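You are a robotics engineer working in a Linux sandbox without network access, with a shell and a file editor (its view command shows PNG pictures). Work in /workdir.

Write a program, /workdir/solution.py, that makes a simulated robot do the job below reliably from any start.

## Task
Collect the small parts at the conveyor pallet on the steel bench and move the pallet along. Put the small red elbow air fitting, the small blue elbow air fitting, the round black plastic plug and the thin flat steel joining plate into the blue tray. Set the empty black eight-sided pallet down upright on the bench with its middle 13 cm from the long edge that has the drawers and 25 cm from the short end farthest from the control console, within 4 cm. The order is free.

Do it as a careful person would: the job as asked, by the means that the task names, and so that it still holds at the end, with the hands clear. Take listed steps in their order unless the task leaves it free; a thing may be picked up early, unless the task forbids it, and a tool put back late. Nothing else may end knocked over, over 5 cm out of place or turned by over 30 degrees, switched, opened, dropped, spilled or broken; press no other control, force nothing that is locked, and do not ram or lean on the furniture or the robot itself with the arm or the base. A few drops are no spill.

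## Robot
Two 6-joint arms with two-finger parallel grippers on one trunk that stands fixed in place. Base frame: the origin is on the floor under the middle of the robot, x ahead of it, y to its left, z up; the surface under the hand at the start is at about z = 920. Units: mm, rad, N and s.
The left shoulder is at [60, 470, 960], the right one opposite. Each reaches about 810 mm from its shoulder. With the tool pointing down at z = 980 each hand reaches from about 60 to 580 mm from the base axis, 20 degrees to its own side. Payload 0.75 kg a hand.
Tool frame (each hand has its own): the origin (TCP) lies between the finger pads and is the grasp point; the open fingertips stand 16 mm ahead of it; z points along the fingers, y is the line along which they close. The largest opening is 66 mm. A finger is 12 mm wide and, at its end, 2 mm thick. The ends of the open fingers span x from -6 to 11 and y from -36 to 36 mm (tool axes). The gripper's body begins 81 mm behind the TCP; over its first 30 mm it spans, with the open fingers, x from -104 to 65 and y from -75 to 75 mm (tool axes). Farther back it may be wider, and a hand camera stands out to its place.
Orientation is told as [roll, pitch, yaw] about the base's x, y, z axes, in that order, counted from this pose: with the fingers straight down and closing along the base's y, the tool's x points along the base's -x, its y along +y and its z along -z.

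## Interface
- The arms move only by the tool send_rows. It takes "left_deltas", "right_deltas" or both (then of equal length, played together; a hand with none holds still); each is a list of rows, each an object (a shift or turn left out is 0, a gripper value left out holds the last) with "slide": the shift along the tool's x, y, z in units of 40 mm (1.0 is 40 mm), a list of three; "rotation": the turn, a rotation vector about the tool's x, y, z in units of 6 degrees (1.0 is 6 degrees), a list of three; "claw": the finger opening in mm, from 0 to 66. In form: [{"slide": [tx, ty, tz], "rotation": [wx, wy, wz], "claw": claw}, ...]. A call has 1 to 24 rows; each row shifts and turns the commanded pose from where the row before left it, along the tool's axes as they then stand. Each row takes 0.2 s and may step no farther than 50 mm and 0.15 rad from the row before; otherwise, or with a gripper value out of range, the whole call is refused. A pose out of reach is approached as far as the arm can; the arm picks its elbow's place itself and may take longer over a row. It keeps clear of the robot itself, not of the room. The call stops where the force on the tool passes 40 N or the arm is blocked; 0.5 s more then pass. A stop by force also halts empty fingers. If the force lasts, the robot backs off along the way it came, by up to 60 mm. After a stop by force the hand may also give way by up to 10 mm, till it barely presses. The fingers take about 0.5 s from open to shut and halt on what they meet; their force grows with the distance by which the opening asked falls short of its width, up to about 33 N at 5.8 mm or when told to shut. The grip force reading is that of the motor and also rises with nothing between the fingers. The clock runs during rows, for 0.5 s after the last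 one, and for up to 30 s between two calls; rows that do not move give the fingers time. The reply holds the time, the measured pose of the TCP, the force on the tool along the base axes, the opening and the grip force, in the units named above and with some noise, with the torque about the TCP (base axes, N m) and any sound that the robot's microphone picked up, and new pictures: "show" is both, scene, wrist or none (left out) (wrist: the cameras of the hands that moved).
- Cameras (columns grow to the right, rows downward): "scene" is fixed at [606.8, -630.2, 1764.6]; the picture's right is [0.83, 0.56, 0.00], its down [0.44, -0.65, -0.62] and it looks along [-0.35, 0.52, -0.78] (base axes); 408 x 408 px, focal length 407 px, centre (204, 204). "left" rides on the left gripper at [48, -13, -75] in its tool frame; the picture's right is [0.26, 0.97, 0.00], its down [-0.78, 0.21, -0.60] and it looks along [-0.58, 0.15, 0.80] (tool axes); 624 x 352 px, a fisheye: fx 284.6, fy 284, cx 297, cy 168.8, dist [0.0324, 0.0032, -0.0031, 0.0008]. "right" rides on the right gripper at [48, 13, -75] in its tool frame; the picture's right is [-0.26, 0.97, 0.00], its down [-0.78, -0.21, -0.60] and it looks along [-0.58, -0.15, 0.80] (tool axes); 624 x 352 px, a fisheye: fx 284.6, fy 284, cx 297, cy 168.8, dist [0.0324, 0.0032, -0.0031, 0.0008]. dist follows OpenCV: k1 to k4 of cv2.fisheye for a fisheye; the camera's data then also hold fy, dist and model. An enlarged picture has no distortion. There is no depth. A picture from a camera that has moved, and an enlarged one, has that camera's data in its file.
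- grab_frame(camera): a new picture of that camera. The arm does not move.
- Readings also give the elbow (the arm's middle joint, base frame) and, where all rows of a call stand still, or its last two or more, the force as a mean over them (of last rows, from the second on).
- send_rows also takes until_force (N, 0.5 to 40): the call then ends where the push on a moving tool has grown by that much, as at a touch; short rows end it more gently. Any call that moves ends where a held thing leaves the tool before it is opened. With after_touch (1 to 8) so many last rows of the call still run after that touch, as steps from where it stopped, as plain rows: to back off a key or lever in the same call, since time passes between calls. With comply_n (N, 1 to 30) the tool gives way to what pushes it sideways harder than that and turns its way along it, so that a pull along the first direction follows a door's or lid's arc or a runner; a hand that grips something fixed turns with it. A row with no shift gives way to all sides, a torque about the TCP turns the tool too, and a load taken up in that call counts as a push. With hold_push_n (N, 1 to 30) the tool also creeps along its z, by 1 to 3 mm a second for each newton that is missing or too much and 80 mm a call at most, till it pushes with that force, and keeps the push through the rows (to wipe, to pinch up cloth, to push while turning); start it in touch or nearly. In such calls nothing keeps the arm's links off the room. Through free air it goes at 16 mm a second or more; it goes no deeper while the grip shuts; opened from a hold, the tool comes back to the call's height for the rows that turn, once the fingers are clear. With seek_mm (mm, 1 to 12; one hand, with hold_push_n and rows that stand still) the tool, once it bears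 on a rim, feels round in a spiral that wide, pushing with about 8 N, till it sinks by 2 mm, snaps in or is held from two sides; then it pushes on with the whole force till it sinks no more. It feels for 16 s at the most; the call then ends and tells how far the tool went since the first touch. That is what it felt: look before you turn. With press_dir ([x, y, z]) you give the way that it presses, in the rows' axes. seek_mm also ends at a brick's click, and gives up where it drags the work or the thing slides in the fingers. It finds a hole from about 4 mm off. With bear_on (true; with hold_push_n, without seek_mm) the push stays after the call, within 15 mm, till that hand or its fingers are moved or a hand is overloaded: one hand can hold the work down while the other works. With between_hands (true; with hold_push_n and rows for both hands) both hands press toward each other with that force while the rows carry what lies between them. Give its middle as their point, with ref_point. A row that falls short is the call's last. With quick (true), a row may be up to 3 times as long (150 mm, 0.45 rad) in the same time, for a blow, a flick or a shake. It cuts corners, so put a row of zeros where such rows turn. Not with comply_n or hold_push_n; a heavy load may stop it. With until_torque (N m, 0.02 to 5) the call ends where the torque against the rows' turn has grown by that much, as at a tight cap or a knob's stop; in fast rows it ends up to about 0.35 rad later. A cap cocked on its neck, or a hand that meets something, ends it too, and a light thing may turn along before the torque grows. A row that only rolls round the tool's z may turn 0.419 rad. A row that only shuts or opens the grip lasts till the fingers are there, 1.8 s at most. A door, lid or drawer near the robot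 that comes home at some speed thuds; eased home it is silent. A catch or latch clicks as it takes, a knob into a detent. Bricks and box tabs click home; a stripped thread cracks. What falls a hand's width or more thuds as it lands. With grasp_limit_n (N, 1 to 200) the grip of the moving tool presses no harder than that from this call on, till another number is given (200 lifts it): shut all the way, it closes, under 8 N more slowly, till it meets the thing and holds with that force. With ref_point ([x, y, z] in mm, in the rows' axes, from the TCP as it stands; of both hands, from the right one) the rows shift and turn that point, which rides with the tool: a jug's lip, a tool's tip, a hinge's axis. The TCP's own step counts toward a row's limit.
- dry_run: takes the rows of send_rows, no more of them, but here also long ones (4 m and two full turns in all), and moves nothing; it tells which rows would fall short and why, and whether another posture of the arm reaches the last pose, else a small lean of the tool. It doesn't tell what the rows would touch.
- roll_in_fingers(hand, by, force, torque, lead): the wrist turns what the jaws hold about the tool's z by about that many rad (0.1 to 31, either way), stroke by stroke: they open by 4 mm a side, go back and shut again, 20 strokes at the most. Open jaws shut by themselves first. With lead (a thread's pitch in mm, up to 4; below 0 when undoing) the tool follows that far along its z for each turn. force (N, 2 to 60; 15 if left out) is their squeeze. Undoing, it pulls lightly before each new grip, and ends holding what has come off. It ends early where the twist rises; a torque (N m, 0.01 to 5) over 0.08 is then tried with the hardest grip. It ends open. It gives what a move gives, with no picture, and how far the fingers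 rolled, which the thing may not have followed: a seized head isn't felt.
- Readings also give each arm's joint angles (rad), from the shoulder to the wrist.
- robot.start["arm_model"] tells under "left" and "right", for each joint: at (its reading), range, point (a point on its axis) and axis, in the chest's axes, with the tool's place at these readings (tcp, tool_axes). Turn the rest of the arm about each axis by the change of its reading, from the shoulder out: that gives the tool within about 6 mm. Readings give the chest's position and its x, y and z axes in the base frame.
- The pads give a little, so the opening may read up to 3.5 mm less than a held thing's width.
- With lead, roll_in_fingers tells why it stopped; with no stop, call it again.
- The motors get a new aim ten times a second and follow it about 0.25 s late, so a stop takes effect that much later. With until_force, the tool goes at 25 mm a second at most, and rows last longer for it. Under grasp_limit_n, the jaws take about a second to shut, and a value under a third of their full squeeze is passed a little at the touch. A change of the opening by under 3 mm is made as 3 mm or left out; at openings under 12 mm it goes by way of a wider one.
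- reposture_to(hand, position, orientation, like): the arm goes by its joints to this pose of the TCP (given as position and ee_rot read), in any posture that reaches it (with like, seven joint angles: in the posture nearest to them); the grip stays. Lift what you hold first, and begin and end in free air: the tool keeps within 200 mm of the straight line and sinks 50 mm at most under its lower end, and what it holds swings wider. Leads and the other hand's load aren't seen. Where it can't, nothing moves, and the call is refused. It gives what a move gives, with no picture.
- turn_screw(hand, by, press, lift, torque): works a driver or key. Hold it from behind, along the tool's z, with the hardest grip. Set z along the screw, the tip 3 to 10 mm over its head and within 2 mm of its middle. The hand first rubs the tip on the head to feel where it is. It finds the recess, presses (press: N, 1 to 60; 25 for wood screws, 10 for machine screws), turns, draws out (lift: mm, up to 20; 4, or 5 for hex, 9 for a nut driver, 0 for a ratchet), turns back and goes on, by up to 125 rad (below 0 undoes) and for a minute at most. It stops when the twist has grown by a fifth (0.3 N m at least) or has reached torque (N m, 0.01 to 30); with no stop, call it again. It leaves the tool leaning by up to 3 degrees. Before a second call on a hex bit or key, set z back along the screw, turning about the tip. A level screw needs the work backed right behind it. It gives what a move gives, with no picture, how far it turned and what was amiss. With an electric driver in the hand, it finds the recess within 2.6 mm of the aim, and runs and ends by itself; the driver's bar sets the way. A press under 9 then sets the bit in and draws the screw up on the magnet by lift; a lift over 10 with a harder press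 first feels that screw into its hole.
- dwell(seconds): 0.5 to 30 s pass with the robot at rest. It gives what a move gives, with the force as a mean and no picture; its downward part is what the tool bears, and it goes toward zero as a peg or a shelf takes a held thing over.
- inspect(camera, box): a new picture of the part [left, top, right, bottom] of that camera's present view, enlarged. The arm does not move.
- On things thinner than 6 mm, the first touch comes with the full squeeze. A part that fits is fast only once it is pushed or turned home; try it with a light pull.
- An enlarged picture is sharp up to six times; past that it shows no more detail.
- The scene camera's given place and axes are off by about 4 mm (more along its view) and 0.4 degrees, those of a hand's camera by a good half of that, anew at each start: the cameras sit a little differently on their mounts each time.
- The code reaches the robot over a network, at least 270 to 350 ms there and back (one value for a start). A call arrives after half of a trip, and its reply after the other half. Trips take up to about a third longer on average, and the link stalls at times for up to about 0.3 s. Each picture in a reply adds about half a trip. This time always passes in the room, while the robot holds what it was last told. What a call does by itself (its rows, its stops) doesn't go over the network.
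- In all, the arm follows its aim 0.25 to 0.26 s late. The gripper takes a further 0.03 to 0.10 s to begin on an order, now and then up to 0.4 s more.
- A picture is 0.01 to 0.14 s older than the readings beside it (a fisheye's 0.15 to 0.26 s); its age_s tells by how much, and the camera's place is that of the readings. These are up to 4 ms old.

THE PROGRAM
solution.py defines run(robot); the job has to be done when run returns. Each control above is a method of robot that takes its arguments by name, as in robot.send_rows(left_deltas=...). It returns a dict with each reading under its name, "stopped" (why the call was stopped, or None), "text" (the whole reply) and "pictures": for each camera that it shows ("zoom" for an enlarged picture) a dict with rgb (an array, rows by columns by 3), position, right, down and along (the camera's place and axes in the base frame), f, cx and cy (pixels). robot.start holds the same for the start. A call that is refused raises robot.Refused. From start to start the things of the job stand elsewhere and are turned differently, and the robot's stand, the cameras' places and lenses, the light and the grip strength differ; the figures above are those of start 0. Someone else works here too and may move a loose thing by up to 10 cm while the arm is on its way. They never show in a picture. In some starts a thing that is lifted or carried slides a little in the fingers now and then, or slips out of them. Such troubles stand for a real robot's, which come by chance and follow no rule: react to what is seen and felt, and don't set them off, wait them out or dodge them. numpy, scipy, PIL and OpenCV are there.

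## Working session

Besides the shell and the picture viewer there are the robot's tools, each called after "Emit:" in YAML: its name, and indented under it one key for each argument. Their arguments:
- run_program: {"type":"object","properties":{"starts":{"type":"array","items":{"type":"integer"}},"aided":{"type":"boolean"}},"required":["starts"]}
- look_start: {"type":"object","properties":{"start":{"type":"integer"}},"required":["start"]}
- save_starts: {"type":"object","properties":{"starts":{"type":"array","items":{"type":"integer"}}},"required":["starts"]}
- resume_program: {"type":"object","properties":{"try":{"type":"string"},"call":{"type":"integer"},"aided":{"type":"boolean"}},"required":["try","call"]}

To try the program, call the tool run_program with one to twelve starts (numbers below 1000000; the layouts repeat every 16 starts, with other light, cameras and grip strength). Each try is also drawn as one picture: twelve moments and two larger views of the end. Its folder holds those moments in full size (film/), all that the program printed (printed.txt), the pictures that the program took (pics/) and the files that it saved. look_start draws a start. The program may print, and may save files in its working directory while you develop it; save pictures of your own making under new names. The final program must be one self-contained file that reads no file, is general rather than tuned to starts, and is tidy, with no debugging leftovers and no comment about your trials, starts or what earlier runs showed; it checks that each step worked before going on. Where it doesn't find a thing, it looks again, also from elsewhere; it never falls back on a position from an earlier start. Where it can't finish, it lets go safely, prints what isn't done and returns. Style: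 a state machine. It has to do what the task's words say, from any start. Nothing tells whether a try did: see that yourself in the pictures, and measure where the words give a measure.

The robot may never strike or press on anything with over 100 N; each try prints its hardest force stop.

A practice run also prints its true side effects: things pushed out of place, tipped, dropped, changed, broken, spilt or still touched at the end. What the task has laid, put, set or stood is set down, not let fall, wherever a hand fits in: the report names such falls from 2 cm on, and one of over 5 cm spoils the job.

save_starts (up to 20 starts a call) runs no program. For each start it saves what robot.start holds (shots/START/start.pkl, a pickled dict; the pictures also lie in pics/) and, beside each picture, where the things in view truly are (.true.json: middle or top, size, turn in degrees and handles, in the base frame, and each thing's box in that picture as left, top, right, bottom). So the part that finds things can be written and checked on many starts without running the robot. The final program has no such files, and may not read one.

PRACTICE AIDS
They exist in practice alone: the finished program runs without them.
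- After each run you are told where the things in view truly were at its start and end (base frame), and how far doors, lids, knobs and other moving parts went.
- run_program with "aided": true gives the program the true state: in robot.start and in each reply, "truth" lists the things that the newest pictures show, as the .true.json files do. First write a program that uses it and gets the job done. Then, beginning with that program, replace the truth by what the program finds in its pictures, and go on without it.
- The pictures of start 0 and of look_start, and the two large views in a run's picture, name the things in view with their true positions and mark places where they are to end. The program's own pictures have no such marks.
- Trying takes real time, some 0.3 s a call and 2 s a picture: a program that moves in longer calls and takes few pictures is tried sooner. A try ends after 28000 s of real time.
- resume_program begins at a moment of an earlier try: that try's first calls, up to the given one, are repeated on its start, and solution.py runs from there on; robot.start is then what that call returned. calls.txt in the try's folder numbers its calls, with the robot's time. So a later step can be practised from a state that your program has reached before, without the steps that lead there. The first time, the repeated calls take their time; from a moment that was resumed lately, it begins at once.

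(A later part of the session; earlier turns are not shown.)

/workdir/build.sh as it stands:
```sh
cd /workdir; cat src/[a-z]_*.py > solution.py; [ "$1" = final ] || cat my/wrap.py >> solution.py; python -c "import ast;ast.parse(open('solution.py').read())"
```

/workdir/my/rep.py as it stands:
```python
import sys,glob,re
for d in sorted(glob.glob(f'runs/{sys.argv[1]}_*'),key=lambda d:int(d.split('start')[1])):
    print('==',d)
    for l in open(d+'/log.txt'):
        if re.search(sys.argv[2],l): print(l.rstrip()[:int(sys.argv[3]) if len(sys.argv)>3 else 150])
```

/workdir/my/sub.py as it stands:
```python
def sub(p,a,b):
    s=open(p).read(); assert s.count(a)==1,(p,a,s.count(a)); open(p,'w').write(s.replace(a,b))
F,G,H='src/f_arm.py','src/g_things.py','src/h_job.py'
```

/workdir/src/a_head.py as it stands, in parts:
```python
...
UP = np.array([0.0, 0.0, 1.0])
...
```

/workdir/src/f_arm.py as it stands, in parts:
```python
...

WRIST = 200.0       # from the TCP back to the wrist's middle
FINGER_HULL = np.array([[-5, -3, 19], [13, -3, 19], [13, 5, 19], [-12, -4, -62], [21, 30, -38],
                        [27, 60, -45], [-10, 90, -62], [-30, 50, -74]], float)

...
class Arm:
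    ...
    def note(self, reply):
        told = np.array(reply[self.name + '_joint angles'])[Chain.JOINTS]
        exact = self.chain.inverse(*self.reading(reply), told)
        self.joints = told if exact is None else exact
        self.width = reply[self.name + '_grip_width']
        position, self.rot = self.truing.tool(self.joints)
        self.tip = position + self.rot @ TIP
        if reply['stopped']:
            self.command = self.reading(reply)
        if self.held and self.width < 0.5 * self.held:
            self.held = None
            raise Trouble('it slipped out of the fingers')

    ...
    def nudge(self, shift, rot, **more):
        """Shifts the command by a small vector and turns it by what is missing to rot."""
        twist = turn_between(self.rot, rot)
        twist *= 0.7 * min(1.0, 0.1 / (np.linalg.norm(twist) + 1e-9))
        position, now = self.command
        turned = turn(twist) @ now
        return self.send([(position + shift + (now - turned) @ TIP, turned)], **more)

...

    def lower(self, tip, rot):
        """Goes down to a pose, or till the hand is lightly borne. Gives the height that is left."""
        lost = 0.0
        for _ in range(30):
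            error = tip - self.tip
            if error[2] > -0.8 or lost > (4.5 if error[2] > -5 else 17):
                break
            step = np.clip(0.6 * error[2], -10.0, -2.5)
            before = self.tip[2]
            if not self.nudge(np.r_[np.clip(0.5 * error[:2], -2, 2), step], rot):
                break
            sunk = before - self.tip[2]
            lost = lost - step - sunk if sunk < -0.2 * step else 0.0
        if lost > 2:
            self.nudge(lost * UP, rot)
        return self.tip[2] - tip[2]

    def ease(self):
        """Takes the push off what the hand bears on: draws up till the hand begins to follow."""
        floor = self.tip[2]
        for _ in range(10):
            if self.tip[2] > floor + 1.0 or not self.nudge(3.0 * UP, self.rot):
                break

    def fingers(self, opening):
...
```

```bash
cd /workdir; python - <<'E'
exec(open('my/sub.py').read())
s=open(F).read(); a=s.index("    def lower(self"); b=s.index("    def ease(self")
s=s[:a]+'''    def lower(self, tip, rot):
        """Goes down to a pose, or till the hand is lightly borne. Gives the height that is left.

        A bent arm is stiff and feels a touch. A stretched one is soft, and only stays behind.
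        """
        lost = 0.0
        for _ in range(35):
            error = tip - self.tip
            if error[2] > -0.8 or lost > 19:
                break
            step = np.clip(-0.6 * error[2], 2.5, 10.0)
            before = self.tip[2]
            went = self.nudge(np.r_[np.clip(0.5 * error[:2], -2, 2), -step], rot)
            sunk = before - self.tip[2]
            if not went or (self.push > TOUCH and sunk < 0.5 * step):
                break
            lost = lost + step - sunk if sunk < 0.2 * step else 0.0
        left = self.tip[2] - tip[2]
        for _ in range(4):
            if self.push > TOUCH:
                self.nudge(2.0 * UP, rot)
        return left

'''+s[b:]
open(F,'w').write(s)
sub(F,"WRIST = 200.0       # from the TCP back to the wrist's middle\n","WRIST = 200.0       # from the TCP back to the wrist's middle\nTOUCH = 14.0        # an upward force that is more than the joints' friction\n")
sub(F,"        self.width = reply[self.name + '_grip_width']\n","        self.width = reply[self.name + '_grip_width']\n        self.push = reply[self.name + '_ft_force'][2]\n")
E
sh build.sh; grep -A22 "joining plate none" runs/011_start66/log.txt | grep -E "spot|choose|match" | cut -c1-120 | head
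```

```text
[155 262s] spot the joining plate none at [ 299.8 -335.2]
[158 267s] recover -> choose
[161 270s] matches the joining plate [0.41]
[161 270s] spot the joining plate none at [ 299.8 -335.2]
[165 276s] matches the joining plate [0.84]
[165 276s] spot the joining plate [ 344.8 -419.7  111.4    1. ] base 0.0 err [-5.2  2.3]
[168 281s] matches the joining plate [0.79]
[168 281s] spot the joining plate [ 345.2 -421.8  109.4    1. ] base 0.0 err [-4.8  0.2]
[168 281s] choose [ 345.2 -421.8  917. ] yaw 0.34 lean 0.0 roll 0.0 w 22.0 strain 0.0
[172 287s] matches the joining plate [0.82]
```

Emit:
run_program:
  starts: [200,209,218,227,237,246,255,272,284,302]
  aided: true

```text
start 200: the program ran to its end; ended at 674 s after 444 calls; force stops 0; side effects: none; picture: runs/012_start200/film.png
truly, at the start (base frame, mm): air fitting middle [507.0, 86.0, 991.0], turned -61.0 degrees; hub tray middle [455.0, -140.0, 931.0], turned -180.0 degrees; air fitting middle [463.0, -450.0, 927.0], turned 118.0 degrees; plastic plug middle [355.0, -421.0, 923.0], turned -25.0 degrees; joining plate middle [495.0, -396.0, 921.0], turned -73.0 degrees; conveyor pallet middle [510.0, 86.0, 952.0], turned -61.0 degrees; bench front strip top [425.0, -500.0, 920.0], turned -180.0 degrees; fittings drawer middle [448.0, -280.0, 783.0], slid to 0.0 (shut 0.0, open 320.0)
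truly, at the end (base frame, mm): air fitting middle [448.0, -98.0, 931.0], turned -53.0 degrees; hub tray middle [455.0, -140.0, 931.0], turned -180.0 degrees; air fitting middle [369.0, -101.0, 931.0], turned 145.0 degrees; plastic plug middle [379.0, -186.0, 927.0], turned 5.0 degrees; joining plate middle [456.0, -197.0, 925.0], turned -55.0 degrees; conveyor pallet middle [434.0, 245.0, 952.0], turned -62.0 degrees; bench front strip top [425.0, -500.0, 920.0], turned -180.0 degrees; stop button middle [596.0, -683.0, 1001.0], slid to -0.0 (shut 0.0, open 4.0); reset button middle [596.0, -807.0, 1001.0], slid to -0.0 (shut 0.0, open 4.0)
truly, parts that move: fittings drawer slides from 0 (shut) to 320 (open) mm: 0 at the start, 0 to 0 on the way, 0 at the end; start button slides from 0 (shut) to 4 (open) mm: -0 at the start, -0 to -0 on the way, -0 at the end; stop button slides from 0 (shut) to 4 (open) mm: -0 at the start, -0 to -0 on the way, -0 at the end; jog button slides from 0 (shut) to 4 (open) mm: -0 at the start, -0 to -0 on the way, -0 at the end; mode switch turns from 0 (shut) to 90 (open) degrees: 0 at the start, 0 to 0 on the way, 0 at the end; speed switch turns from 0 (shut) to 90 (open) degrees: 0 at the start, 0 to 0 on the way, 0 at the end; tools drawer slides from 0 (shut) to 320 (open) mm: 0 at the start, 0 to 0 on the way, 0 at the end; reset button slides from 0 (shut) to 4 (open) mm: -0 at the start, -0 to -0 on the way, -0 at the end
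aim: the joining plate is no longer there
All parts are in the tray and the pallet is in place.
calls 444 t 673 cpu 97

start 209: the program ran to its end; ended at 652 s after 425 calls; force stops 0; side effects: none; picture: runs/012_start209/film.png
truly, at the start (base frame, mm): air fitting middle [436.0, 132.0, 991.0], turned 174.0 degrees; hub tray middle [486.0, -155.0, 931.0], turned 175.0 degrees; air fitting middle [453.0, -395.0, 927.0], turned -74.0 degrees; plastic plug middle [401.0, -399.0, 923.0], turned -178.0 degrees; joining plate middle [487.0, -306.0, 921.0], turned -82.0 degrees; conveyor pallet middle [434.0, 130.0, 952.0], turned 174.0 degrees; bench front strip top [475.0, -500.0, 920.0], turned 180.0 degrees; fittings drawer middle [498.0, -280.0, 783.0], slid to 0.0 (shut 0.0, open 320.0)
truly, at the end (base frame, mm): air fitting middle [381.0, -64.0, 931.0], turned -147.0 degrees; hub tray middle [487.0, -154.0, 931.0], turned 175.0 degrees; air fitting middle [378.0, -129.0, 931.0], turned -42.0 degrees; plastic plug middle [431.0, -187.0, 927.0], turned -154.0 degrees; joining plate middle [523.0, -194.0, 925.0], turned -59.0 degrees; conveyor pallet middle [476.0, 244.0, 952.0], turned 174.0 degrees; bench front strip top [475.0, -500.0, 920.0], turned 180.0 degrees
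truly, parts that move: fittings drawer slides from 0 (shut) to 320 (open) mm: 0 at the start, 0 to 0 on the way, 0 at the end; start button slides from 0 (shut) to 4 (open) mm: -0 at the start, -0 to -0 on the way, -0 at the end; speed switch turns from 0 (shut) to 90 (open) degrees: 0 at the start, 0 to 0 on the way, 0 at the end; stop button slides from 0 (shut) to 4 (open) mm: -0 at the start, -0 to -0 on the way, -0 at the end; mode switch turns from 0 (shut) to 90 (open) degrees: 0 at the start, 0 to 0 on the way, 0 at the end; tools drawer slides from 0 (shut) to 320 (open) mm: 0 at the start, 0 to 0 on the way, 0 at the end; jog button slides from 0 (shut) to 4 (open) mm: -0 at the start, -0 to -0 on the way, -0 at the end
All parts are in the tray and the pallet is in place.
calls 425 t 652 cpu 98

start 218: the program ran to its end; ended at 624 s after 396 calls; force stops 0; side effects: none; picture: runs/012_start218/film.png
truly, at the start (base frame, mm): air fitting middle [424.0, 228.0, 991.0], turned -110.0 degrees; hub tray middle [405.0, -90.0, 931.0], turned 180.0 degrees; air fitting middle [345.0, -326.0, 927.0], turned -48.0 degrees; plastic plug middle [398.0, -308.0, 923.0], turned -133.0 degrees; joining plate middle [290.0, -272.0, 921.0], turned 156.0 degrees; conveyor pallet middle [426.0, 226.0, 952.0], turned -110.0 degrees; bench front strip top [375.0, -450.0, 920.0], turned 180.0 degrees; fittings drawer middle [398.0, -230.0, 783.0], slid to 0.0 (shut 0.0, open 320.0); tools drawer middle [398.0, 250.0, 783.0], slid to 0.0 (shut 0.0, open 320.0)
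truly, at the end (base frame, mm): air fitting middle [365.0, -5.0, 931.0], turned -153.0 degrees; hub tray middle [405.0, -90.0, 931.0], turned 180.0 degrees; air fitting middle [321.0, -74.0, 931.0], turned -31.0 degrees; plastic plug middle [379.0, -132.0, 927.0], turned -110.0 degrees; joining plate middle [297.0, -144.0, 925.0], turned 143.0 degrees; conveyor pallet middle [385.0, 298.0, 952.0], turned -110.0 degrees; bench front strip top [375.0, -450.0, 920.0], turned 180.0 degrees; stop button middle [546.0, -634.0, 1001.0], slid to -0.0 (shut 0.0, open 4.0); reset button middle [546.0, -757.0, 1001.0], slid to -0.0 (shut 0.0, open 4.0); push button middle [546.0, -818.0, 1001.0], slid to -0.0 (shut 0.0, open 4.0); mode switch middle [616.0, -657.0, 1005.0], turned to 0.0 degrees (shut 0.0, open 90.0); sponge middle [570.0, -475.0, 936.0]
truly, parts that move: fittings drawer slides from 0 (shut) to 320 (open) mm: 0 at the start, 0 to 0 on the way, 0 at the end; tools drawer slides from 0 (shut) to 320 (open) mm: 0 at the start, 0 to 0 on the way, 0 at the end; start button slides from 0 (shut) to 4 (open) mm: -0 at the start, -0 to -0 on the way, -0 at the end; speed switch turns from 0 (shut) to 90 (open) degrees: 0 at the start, 0 to 0 on the way, 0 at the end; stop button slides from 0 (shut) to 4 (open) mm: -0 at the start, -0 to -0 on the way, -0 at the end; jog button slides from 0 (shut) to 4 (open) mm: -0 at the start, -0 to -0 on the way, -0 at the end; reset button slides from 0 (shut) to 4 (open) mm: -0 at the start, -0 to -0 on the way, -0 at the end; push button slides from 0 (shut) to 4 (open) mm: -0 at the start, -0 to -0 on the way, -0 at the end
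release: it slipped out of the fingers
All parts are in the tray and the pallet is in place.
calls 396 t 624 cpu 91

start 227: the program ran to its end; ended at 677 s after 443 calls; force stops 0; side effects: none; picture: runs/012_start227/film.png
truly, at the start (base frame, mm): air fitting middle [427.0, 101.0, 991.0], turned -20.0 degrees; hub tray middle [455.0, -140.0, 931.0], turned 180.0 degrees; air fitting middle [471.0, -385.0, 927.0], turned 141.0 degrees; plastic plug middle [397.0, -426.0, 923.0], turned 58.0 degrees; joining plate middle [328.0, -398.0, 921.0], turned 0.0 degrees; conveyor pallet middle [429.0, 103.0, 952.0], turned -20.0 degrees; bench front strip top [425.0, -500.0, 920.0], turned 180.0 degrees; fittings drawer middle [448.0, -280.0, 783.0], slid to 0.0 (shut 0.0, open 320.0)
truly, at the end (base frame, mm): air fitting middle [404.0, -81.0, 931.0], turned -53.0 degrees; hub tray middle [454.0, -138.0, 931.0], turned 180.0 degrees; air fitting middle [476.0, -194.0, 931.0], turned 123.0 degrees; plastic plug middle [395.0, -184.0, 927.0], turned 86.0 degrees; joining plate middle [348.0, -121.0, 925.0], turned -39.0 degrees; conveyor pallet middle [433.0, 247.0, 952.0], turned -20.0 degrees; bench front strip top [425.0, -500.0, 920.0], turned 180.0 degrees; stop button middle [596.0, -684.0, 1001.0], slid to -0.0 (shut 0.0, open 4.0); reset button middle [596.0, -807.0, 1001.0], slid to -0.0 (shut 0.0, open 4.0)
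truly, parts that move: fittings drawer slides from 0 (shut) to 320 (open) mm: 0 at the start, 0 to 0 on the way, 0 at the end; jog button slides from 0 (shut) to 4 (open) mm: -0 at the start, -0 to -0 on the way, -0 at the end; reset button slides from 0 (shut) to 4 (open) mm: -0 at the start, -0 to -0 on the way, -0 at the end; start button slides from 0 (shut) to 4 (open) mm: -0 at the start, -0 to -0 on the way, -0 at the end; speed switch turns from 0 (shut) to 90 (open) degrees: 0 at the start, 0 to 0 on the way, 0 at the end; stop button slides from 0 (shut) to 4 (open) mm: -0 at the start, -0 to -0 on the way, -0 at the end; tools drawer slides from 0 (shut) to 320 (open) mm: 0 at the start, 0 to 0 on the way, 0 at the end; mode switch turns from 0 (shut) to 90 (open) degrees: 0 at the start, 0 to 0 on the way, 0 at the end
carry: it slipped out of the fingers
All parts are in the tray and the pallet is in place.
calls 443 t 676 cpu 89

start 237: the program ran to its end; ended at 621 s after 393 calls; force stops 0; side effects: none; picture: runs/012_start237/film.png
truly, at the start (base frame, mm): air fitting middle [421.0, 207.0, 991.0], turned 148.0 degrees; hub tray middle [405.0, -90.0, 931.0], turned 180.0 degrees; air fitting middle [498.0, -293.0, 927.0], turned 129.0 degrees; plastic plug middle [365.0, -265.0, 923.0], turned 158.0 degrees; joining plate middle [342.0, -363.0, 921.0], turned 94.0 degrees; conveyor pallet middle [418.0, 206.0, 952.0], turned 148.0 degrees; bench front strip top [375.0, -450.0, 920.0], turned 180.0 degrees; fittings drawer middle [398.0, -230.0, 783.0], slid to 0.0 (shut 0.0, open 320.0); tools drawer middle [398.0, 250.0, 783.0], slid to 0.0 (shut 0.0, open 320.0)
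truly, at the end (base frame, mm): air fitting middle [357.0, -28.0, 931.0], turned -148.0 degrees; hub tray middle [403.0, -87.0, 931.0], turned -180.0 degrees; air fitting middle [445.0, -142.0, 931.0], turned 128.0 degrees; plastic plug middle [359.0, -125.0, 927.0], turned 169.0 degrees; joining plate middle [296.0, -69.0, 925.0], turned 148.0 degrees; conveyor pallet middle [380.0, 301.0, 952.0], turned 147.0 degrees; bench front strip top [375.0, -450.0, 920.0], turned 180.0 degrees; stop button middle [546.0, -634.0, 1001.0], slid to -0.0 (shut 0.0, open 4.0); reset button middle [546.0, -757.0, 1001.0], slid to -0.0 (shut 0.0, open 4.0); push button middle [546.0, -818.0, 1001.0], slid to -0.0 (shut 0.0, open 4.0); mode switch middle [616.0, -657.0, 1005.0], turned to 0.0 degrees (shut 0.0, open 90.0); speed switch middle [616.0, -580.0, 1005.0], turned to 0.0 degrees (shut 0.0, open 90.0); sponge middle [570.0, -475.0, 936.0]
truly, parts that move: fittings drawer slides from 0 (shut) to 320 (open) mm: 0 at the start, 0 to 0 on the way, 0 at the end; tools drawer slides from 0 (shut) to 320 (open) mm: 0 at the start, 0 to 0 on the way, 0 at the end; stop button slides from 0 (shut) to 4 (open) mm: -0 at the start, -0 to -0 on the way, -0 at the end; jog button slides from 0 (shut) to 4 (open) mm: -0 at the start, -0 to -0 on the way, -0 at the end; start button slides from 0 (shut) to 4 (open) mm: -0 at the start, -0 to -0 on the way, -0 at the end; reset button slides from 0 (shut) to 4 (open) mm: -0 at the start, -0 to -0 on the way, -0 at the end; mode switch turns from 0 (shut) to 90 (open) degrees: 0 at the start, 0 to 0 on the way, 0 at the end; speed switch turns from 0 (shut) to 90 (open) degrees: 0 at the start, 0 to 0 on the way, 0 at the end
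All parts are in the tray and the pallet is in place.
calls 393 t 621 cpu 88

start 246: the program ran to its end; ended at 623 s after 395 calls; force stops 0; side effects: none; picture: runs/012_start246/film.png
truly, at the start (base frame, mm): air fitting middle [464.0, 142.0, 991.0], turned -33.0 degrees; hub tray middle [505.0, -90.0, 931.0], turned 180.0 degrees; air fitting middle [605.0, -266.0, 927.0], turned 113.0 degrees; plastic plug middle [386.0, -301.0, 923.0], turned -52.0 degrees; joining plate middle [462.0, -291.0, 921.0], turned -121.0 degrees; conveyor pallet middle [467.0, 143.0, 952.0], turned -33.0 degrees; bench front strip top [475.0, -450.0, 920.0], turned 180.0 degrees; fittings drawer middle [498.0, -230.0, 783.0], slid to 0.0 (shut 0.0, open 320.0); tools drawer middle [498.0, 250.0, 783.0], slid to 0.0 (shut 0.0, open 320.0)
truly, at the end (base frame, mm): air fitting middle [415.0, -35.0, 931.0], turned -52.0 degrees; hub tray middle [504.0, -89.0, 931.0], turned 180.0 degrees; air fitting middle [542.0, -128.0, 931.0], turned 126.0 degrees; plastic plug middle [401.0, -148.0, 927.0], turned -33.0 degrees; joining plate middle [460.0, -146.0, 925.0], turned -51.0 degrees; conveyor pallet middle [481.0, 297.0, 952.0], turned -33.0 degrees; bench front strip top [475.0, -450.0, 920.0], turned 180.0 degrees; stop button middle [646.0, -634.0, 1001.0], slid to -0.0 (shut 0.0, open 4.0)
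truly, parts that move: fittings drawer slides from 0 (shut) to 320 (open) mm: 0 at the start, 0 to 0 on the way, 0 at the end; tools drawer slides from 0 (shut) to 320 (open) mm: 0 at the start, 0 to 0 on the way, 0 at the end; stop button slides from 0 (shut) to 4 (open) mm: -0 at the start, -0 to -0 on the way, -0 at the end; jog button slides from 0 (shut) to 4 (open) mm: -0 at the start, -0 to -0 on the way, -0 at the end; mode switch turns from 0 (shut) to 90 (open) degrees: 0 at the start, 0 to 0 on the way, 0 at the end; reset button slides from 0 (shut) to 4 (open) mm: -0 at the start, -0 to -0 on the way, -0 at the end; start button slides from 0 (shut) to 4 (open) mm: -0 at the start, -0 to -0 on the way, -0 at the end; speed switch turns from 0 (shut) to 90 (open) degrees: 0 at the start, 0 to 0 on the way, 0 at the end
All parts are in the tray and the pallet is in place.
calls 395 t 623 cpu 94

start 255: the program ran to its end; ended at 655 s after 448 calls; force stops 0; side effects: none; picture: runs/012_start255/film.png
truly, at the start (base frame, mm): air fitting middle [530.0, 236.0, 991.0], turned 67.0 degrees; hub tray middle [455.0, -40.0, 931.0], turned 180.0 degrees; air fitting middle [409.0, -300.0, 927.0], turned -60.0 degrees; plastic plug middle [324.0, -276.0, 923.0], turned 46.0 degrees; joining plate middle [417.0, -226.0, 921.0], turned 62.0 degrees; conveyor pallet middle [528.0, 239.0, 952.0], turned 67.0 degrees; bench front strip top [425.0, -400.0, 920.0], turned 180.0 degrees; fittings drawer middle [448.0, -180.0, 783.0], slid to 0.0 (shut 0.0, open 320.0)
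truly, at the end (base frame, mm): air fitting middle [415.0, 20.0, 931.0], turned 41.0 degrees; hub tray middle [454.0, -41.0, 931.0], turned -180.0 degrees; air fitting middle [348.0, -26.0, 931.0], turned -40.0 degrees; plastic plug middle [348.0, -103.0, 927.0], turned 94.0 degrees; joining plate middle [410.0, -99.0, 925.0], turned 137.0 degrees; conveyor pallet middle [434.0, 346.0, 952.0], turned 67.0 degrees; bench front strip top [425.0, -400.0, 920.0], turned 180.0 degrees; jog button middle [596.0, -645.0, 1001.0], slid to -0.0 (shut 0.0, open 4.0); stop button middle [596.0, -584.0, 1001.0], slid to -0.0 (shut 0.0, open 4.0); start button middle [596.0, -522.0, 1001.0], slid to -0.0 (shut 0.0, open 4.0)
truly, parts that move: fittings drawer slides from 0 (shut) to 320 (open) mm: 0 at the start, 0 to 0 on the way, 0 at the end; stop button slides from 0 (shut) to 4 (open) mm: -0 at the start, -0 to -0 on the way, -0 at the end; start button slides from 0 (shut) to 4 (open) mm: -0 at the start, -0 to -0 on the way, -0 at the end; speed switch turns from 0 (shut) to 90 (open) degrees: 0 at the start, 0 to 0 on the way, 0 at the end; mode switch turns from 0 (shut) to 90 (open) degrees: 0 at the start, 0 to 0 on the way, 0 at the end; tools drawer slides from 0 (shut) to 320 (open) mm: 0 at the start, 0 to 0 on the way, 0 at the end; jog button slides from 0 (shut) to 4 (open) mm: -0 at the start, -0 to -0 on the way, -0 at the end; reset button slides from 0 (shut) to 4 (open) mm: -0 at the start, -0 to -0 on the way, -0 at the end
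aim: the plastic plug is no longer there
All parts are in the tray and the pallet is in place.
calls 448 t 655 cpu 90

start 272: the program ran to its end; ended at 656 s after 418 calls; force stops 0; side effects: none; picture: runs/012_start272/film.png
truly, at the start (base frame, mm): air fitting middle [370.0, 102.0, 991.0], turned -154.0 degrees; hub tray middle [455.0, -140.0, 931.0], turned 180.0 degrees; air fitting middle [551.0, -365.0, 927.0], turned 151.0 degrees; plastic plug middle [330.0, -458.0, 923.0], turned -82.0 degrees; joining plate middle [449.0, -415.0, 921.0], turned -120.0 degrees; conveyor pallet middle [370.0, 99.0, 952.0], turned -154.0 degrees; bench front strip top [425.0, -500.0, 920.0], turned 180.0 degrees; fittings drawer middle [448.0, -280.0, 783.0], slid to 0.0 (shut 0.0, open 320.0)
truly, at the end (base frame, mm): air fitting middle [356.0, -86.0, 931.0], turned -152.0 degrees; hub tray middle [454.0, -138.0, 931.0], turned 180.0 degrees; air fitting middle [431.0, -117.0, 931.0], turned 136.0 degrees; plastic plug middle [360.0, -173.0, 927.0], turned -63.0 degrees; joining plate middle [454.0, -196.0, 925.0], turned -56.0 degrees; conveyor pallet middle [434.0, 249.0, 952.0], turned -154.0 degrees; bench front strip top [425.0, -500.0, 920.0], turned 180.0 degrees; start button middle [596.0, -622.0, 1001.0], slid to -0.0 (shut 0.0, open 4.0); reset button middle [596.0, -807.0, 1001.0], slid to -0.0 (shut 0.0, open 4.0)
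truly, parts that move: fittings drawer slides from 0 (shut) to 320 (open) mm: 0 at the start, 0 to 0 on the way, 0 at the end; stop button slides from 0 (shut) to 4 (open) mm: -0 at the start, -0 to -0 on the way, -0 at the end; jog button slides from 0 (shut) to 4 (open) mm: -0 at the start, -0 to -0 on the way, -0 at the end; reset button slides from 0 (shut) to 4 (open) mm: -0 at the start, -0 to -0 on the way, -0 at the end; start button slides from 0 (shut) to 4 (open) mm: -0 at the start, -0 to -0 on the way, -0 at the end; speed switch turns from 0 (shut) to 90 (open) degrees: 0 at the start, 0 to 0 on the way, 0 at the end; mode switch turns from 0 (shut) to 90 (open) degrees: 0 at the start, 0 to 0 on the way, 0 at the end; tools drawer slides from 0 (shut) to 320 (open) mm: 0 at the start, 0 to 0 on the way, 0 at the end
aim: the plastic plug is no longer there
All parts are in the tray and the pallet is in place.
calls 418 t 656 cpu 86

start 284: the program ran to its end; ended at 694 s after 449 calls; force stops 0; side effects: none; picture: runs/012_start284/film.png
truly, at the start (base frame, mm): air fitting middle [527.0, 153.0, 991.0], turned -11.0 degrees; hub tray middle [505.0, -90.0, 931.0], turned 180.0 degrees; air fitting middle [562.0, -394.0, 927.0], turned -122.0 degrees; plastic plug middle [523.0, -307.0, 923.0], turned -39.0 degrees; joining plate middle [448.0, -368.0, 921.0], turned -135.0 degrees; conveyor pallet middle [529.0, 155.0, 952.0], turned -11.0 degrees; bench front strip top [475.0, -450.0, 920.0], turned 180.0 degrees; fittings drawer middle [498.0, -230.0, 783.0], slid to 0.0 (shut 0.0, open 320.0)
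truly, at the end (base frame, mm): air fitting middle [451.0, -47.0, 931.0], turned -53.0 degrees; hub tray middle [505.0, -90.0, 931.0], turned 180.0 degrees; air fitting middle [484.0, -152.0, 931.0], turned -51.0 degrees; plastic plug middle [406.0, -156.0, 927.0], turned -20.0 degrees; joining plate middle [399.0, -91.0, 925.0], turned -42.0 degrees; conveyor pallet middle [483.0, 298.0, 952.0], turned -11.0 degrees; bench front strip top [475.0, -450.0, 920.0], turned 180.0 degrees
truly, parts that move: fittings drawer slides from 0 (shut) to 320 (open) mm: 0 at the start, 0 to 0 on the way, 0 at the end; stop button slides from 0 (shut) to 4 (open) mm: -0 at the start, -0 to -0 on the way, -0 at the end; jog button slides from 0 (shut) to 4 (open) mm: -0 at the start, -0 to -0 on the way, -0 at the end; start button slides from 0 (shut) to 4 (open) mm: -0 at the start, -0 to -0 on the way, -0 at the end; speed switch turns from 0 (shut) to 90 (open) degrees: 0 at the start, 0 to 0 on the way, 0 at the end; mode switch turns from 0 (shut) to 90 (open) degrees: 0 at the start, 0 to 0 on the way, 0 at the end; tools drawer slides from 0 (shut) to 320 (open) mm: 0 at the start, 0 to 0 on the way, 0 at the end; gate switch turns from 0 (shut) to 90 (open) degrees: 0 at the start, 0 to 0 on the way, 0 at the end
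All parts are in the tray and the pallet is in place.
calls 449 t 693 cpu 96

start 302: the program ran to its end; ended at 655 s after 420 calls; force stops 0; side effects: none; picture: runs/012_start302/film.png
truly, at the start (base frame, mm): air fitting middle [510.0, 211.0, 991.0], turned -65.0 degrees; hub tray middle [488.0, -73.0, 931.0], turned -91.0 degrees; air fitting middle [543.0, -306.0, 927.0], turned 100.0 degrees; plastic plug middle [315.0, -200.0, 923.0], turned 61.0 degrees; joining plate middle [391.0, -284.0, 921.0], turned 39.0 degrees; conveyor pallet middle [513.0, 211.0, 952.0], turned -65.0 degrees; bench front strip top [425.0, -400.0, 920.0], turned -180.0 degrees; fittings drawer middle [448.0, -180.0, 783.0], slid to 0.0 (shut 0.0, open 320.0)
truly, at the end (base frame, mm): air fitting middle [457.0, 40.0, 931.0], turned -134.0 degrees; hub tray middle [488.0, -73.0, 931.0], turned -91.0 degrees; air fitting middle [525.0, -177.0, 931.0], turned 125.0 degrees; plastic plug middle [433.0, -184.0, 927.0], turned 18.0 degrees; joining plate middle [430.0, -113.0, 925.0], turned 135.0 degrees; conveyor pallet middle [430.0, 347.0, 952.0], turned -65.0 degrees; bench front strip top [425.0, -400.0, 920.0], turned -180.0 degrees; jog button middle [596.0, -645.0, 1001.0], slid to -0.0 (shut 0.0, open 4.0)
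truly, parts that move: fittings drawer slides from 0 (shut) to 320 (open) mm: 0 at the start, 0 to 0 on the way, 0 at the end; stop button slides from 0 (shut) to 4 (open) mm: -0 at the start, -0 to -0 on the way, -0 at the end; start button slides from 0 (shut) to 4 (open) mm: -0 at the start, -0 to -0 on the way, -0 at the end; speed switch turns from 0 (shut) to 90 (open) degrees: 0 at the start, 0 to 0 on the way, 0 at the end; jog button slides from 0 (shut) to 4 (open) mm: -0 at the start, -0 to -0 on the way, -0 at the end; mode switch turns from 0 (shut) to 90 (open) degrees: 0 at the start, 0 to 0 on the way, 0 at the end; tools drawer slides from 0 (shut) to 320 (open) mm: 0 at the start, 0 to 0 on the way, 0 at the end; reset button slides from 0 (shut) to 4 (open) mm: -0 at the start, -0 to -0 on the way, -0 at the end
aim: the plastic plug is no longer there
All parts are in the tray and the pallet is in place.
calls 420 t 655 cpu 95
```

```bash
cd /workdir; for f in $(grep -l "slipped" runs/0{09,10,11,12}*/log.txt); do echo "== $f"; grep -B60 -m1 "recover ->" <(sed -n "$(( $(grep -n -m1 slipped $f | cut -d: -f1)-45 )),\$p" $f) | grep -E "fingers|plan_way|slipped|spot|STOP" | tail -7 | cut -c1-120 | grep -v "fingers 66" | grep -vE "(follow|glide|nudge|lower) RAISED"; done; python my/rep.py '01[12]' ' fit ' 120 | grep fit | sed 's/.*\] \[\([0-9., ]*\)\] \[.*/\1/' | awk -F, '{m=1;s=1;for(i=1;i<=NF;i++){v=$i+0; if(v<m){s=m;m=v}else if(v<s)s=v}; printf "%.2f/%.2f ",m,s}'
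```

```text
== runs/009_start9/log.txt
[180 294s] plan_way [30, 30, 30, 30, 38, 38, 38, 38, 38]
[184 301s] STOP stopped in row 2 (right hand): the held thing left the tool; the commanded pose is now the measured one
[184 301s] carry RAISED Trouble('it slipped out of the fingers')
[185 302s] fingers 40 -> 40.1 at [ 392.  -278.2  951.1]
== runs/010_start12/log.txt
== runs/011_start100/log.txt
[170 289s] plan_way [30, 30, 30, 38, 38, 38, 38, 30]
[172 293s] STOP stopped in row 2 (right hand): the held thing left the tool; the commanded pose is now the measured one
[172 293s] carry RAISED Trouble('it slipped out of the fingers')
[173 294s] fingers 40 -> 39.9 at [ 410.9 -333.5  958.5]
== runs/011_start43/log.txt
[149 257s] spot the plastic plug [ 374.4 -130.3    0.     1. ] base 0.0 err [-6.6 -0.3]
[155 265s] spot the joining plate [ 331.3 -343.7   70.3    1. ] base 0.0 err [-10.7  -1.7]
[159 271s] spot the joining plate none at [ 331.3 -343.7]
== runs/012_start218/log.txt
[178 291s] plan_way [30, 38, 38, 38, 38, 38]
[192 308s] STOP stopped in row 1 (right hand): the held thing left the tool; the commanded pose is now the measured one
[192 308s] release RAISED Trouble('it slipped out of the fingers')
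[193 309s] fingers 40 -> 40.0 at [ 303.1 -143.   925.2]
== runs/012_start227/log.txt
[176 282s] plan_way [30, 30, 30, 30, 38, 38, 38, 38, 38, 30, 30]
[177 284s] STOP stopped in row 4 (right hand): the held thing left the tool; the commanded pose is now the measured one
[177 284s] carry RAISED Trouble('it slipped out of the fingers')
[178 286s] fingers 40 -> 40.0 at [ 319.3 -397.3  952.6]
0.83/0.91 0.79/0.89 0.89/0.90 0.91/0.92 0.89/0.97 0.91/0.95 0.92/0.92 0.85/0.96 0.91/0.97 0.95/0.96 0.70/0.83 0.48/0.69 0.89/0.97 0.88/0.97 0.71/0.91 0.84/0.94 0.76/0.79 0.79/0.91 0.92/0.95 0.97/0.98 0.93/0.98 0.94/0.95 0.65/0.74 0.98/0.98 0.92/0.96 0.81/0.89 0.90/0.96 0.68/0.98 0.93/0.98 0.94/0.96 0.81/0.90 0.87/0.95 0.77/0.82 0.96/0.96 0.94/0.96 0.76/0.91 0.95/0.95 0.97/0.97 0.54/0.81 0.75/0.94 0.96/0.97 0.05/0.72 0.93/0.93 0.93/0.95 sed: invalid option -- '1'
Usage: sed [OPTION]... {script-only-if-no-other-script} [input-file]...

  -n, --quiet, --silent
                 suppress automatic printing of pattern space
      --debug
                 annotate program execution
  -e script, --expression=script
                 add the script to the commands to be executed
  -f script-file, --file=script-file
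                 add the contents of script-file to the commands to be executed
  --follow-symlinks
                 follow symlinks when processing in place
  -i[SUFFIX], --in-place[=SUFFIX]
                 edit files in place (makes backup if SUFFIX supplied)
  -l N, --line-length=N
                 specify the desired line-wrap length for the 'l' command
  --posix
                 disable all GNU extensions.
  -E, -r, --regexp-extended
                 use extended regular expressions in the script
                 (for portability use POSIX -E).
  -s, --separate
                 consider files as separate rather than as a single,
                 continuous long stream.
      --sandbox
                 operate in sandbox mode (disable e/r/w commands).
  -u, --unbuffered
                 load minimal amounts of data from the input files and flush
                 the output buffers more often
  -z, --null-data
                 separate lines by NUL characters
      --help     display this help and exit
      --version  output version information and exit

If no -e, --expression, -f, or --file option is given, then the first
non-option argument is taken as the sed script to interpret.  All
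remaining arguments are names of input files; if no input files are
specified, then the standard input is read.

GNU sed home page: <https://www.gnu.org/software/sed/>.
General help using GNU software: <https://www.gnu.org/gethelp/>.
```

```bash
cd /workdir; cat > my/t_sl.py <<'E'
import re,glob
for d in sorted(glob.glob('runs/009*')+glob.glob('runs/01*')):
    L=open(d+'/log.txt').read().split('\n'); name=''
    for i,l in enumerate(L):
        if ' spot ' in l: name=l.split()[4]
        if ' lower ' in l: low=l
        if ' fingers 0 ' in l:
            nxt=next(x for x in L[i:] if ' fingers ' in x and x!=l or 'slipped' in x)
            sl='slipped' in nxt
            g=[x for x in L[i:i+6] if ' glide ' in x and 'RAISED' not in x]
            if sl or (name=='joining' and d[5:8]=='012'): print(d[5:],name,'SLIP' if sl else '    ',l.split('0 ->')[1],low[low.index(' z '):], g[0].split(' w ')[1][:5] if g else '')
E
python my/t_sl.py; python my/rep.py '01[12]' ' fit ' 110 | grep -B2 -E "0\.0|0\.4[0-9],|0\.5[0-9]," | grep -E "==|0\.0|0\.4[0-9],|0\.5[0-9]," | tail -8
```

```text
009_start9 joining SLIP  21.8 at [ 384.8 -355.   917.7]  z -2.1 rot [ 0.1 -0.2  0.2] f [5.1, -0.2, 23.9] 
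010_start12 plastic SLIP  22.5 at [ 522.7 -307.   917.8]  z -2.2 rot [ 0.1 -0.1  0.1] f [5.0, 1.1, 8.4] 
011_start100 joining SLIP  21.8 at [ 410.9 -360.7  917.9]  z -2.3 rot [-0.   0.1  0.1] f [-3.1, -1.3, 7.5] 
011_start43 joining SLIP  21.8 at [ 398.1 -379.9  917. ]  z -2.4 rot [-0.1 -0.1  0. ] f [2.0, 0.8, 7.2] 
012_start200 joining       22.0 at [ 513.1 -314.9  918.1]  z -2.1 rot [-0.  -0.2 -0.1] f [0.2, 1.6, 10.8] 22.0 
012_start209 joining       22.0 at [ 486.4 -303.7  920.2]  z 0.2 rot [-0.1 -0.4  0.2] f [-7.8, -4.5, 4.3] 22.0 
012_start218 joining SLIP  21.7 at [ 293.8 -269.3  918.2]  z -1.9 rot [-0.  -0.3  0.2] f [-0.5, -0.9, 9.7] 21.7 
012_start227 joining SLIP  21.8 at [ 321.8 -397.7  918.7]  z -1.3 rot [ 0.  -0.1  0.2] f [-5.9, -1.1, 9.5] 
012_start227 joining       21.8 at [ 320.9 -397.1  918.8]  z -1.2 rot [ 0.2 -0.3 -0.1] f [-6.5, -2.6, 6.8] 21.8 
012_start237 joining       22.1 at [ 342.4 -367.1  916.9]  z -3.2 rot [ 0.1 -0.1  0.1] f [3.3, -1.6, 10.0] 21.9 
012_start246 joining       21.8 at [ 454.1 -292.1  917.6]  z -2.4 rot [-0.2 -0.1 -0.1] f [5.8, 2.0, 11.9] 21.8 
012_start255 joining       22.0 at [ 424.3 -222.2  918.5]  z -1.5 rot [-0.2 -0.2 -0.3] f [-0.3, -0.1, 11.8] 21.8 
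012_start272 joining       21.8 at [ 450.6 -420.2  917.6]  z -2.2 rot [-0.  -0.2  0.1] f [-3.9, -0.5, 12.1] 21.8 
012_start284 joining       21.8 at [ 443.7 -360.9  918.7]  z -1.3 rot [-0.1  0.  -0.1] f [-12.2, -4.3, 5.7] 21.8 
012_start302 joining       21.9 at [ 380.1 -281.7  918. ]  z -1.7 rot [ 0.1 -0.3 -0. ] f [7.8, 5.4, 13.3] 21.9 
== runs/011_start83
[77 121s] fit [ 449.7 -141.4  180.2] [0.98, 0.69, 0.87, 0.99, 1.0, 1.0, 0.48, 0.99] [  4.8  13.2   6.6 -14.2  
== runs/012_start272
[37 58s] fit [ 463.1 -146.3  179.2] [0.99, 0.94, 0.87, 0.98, 0.98, 0.54, 0.81, 1.0] [ -6.8  12.8  -0.8 -17.9 -
== runs/012_start284
[79 125s] fit [506.8 -92.8 180.3] [0.89, 0.05, 0.91, 1.0, 1.0, 0.93, 0.87, 0.72] [ -9.2  21.1   0.3  22.6 -14.
```

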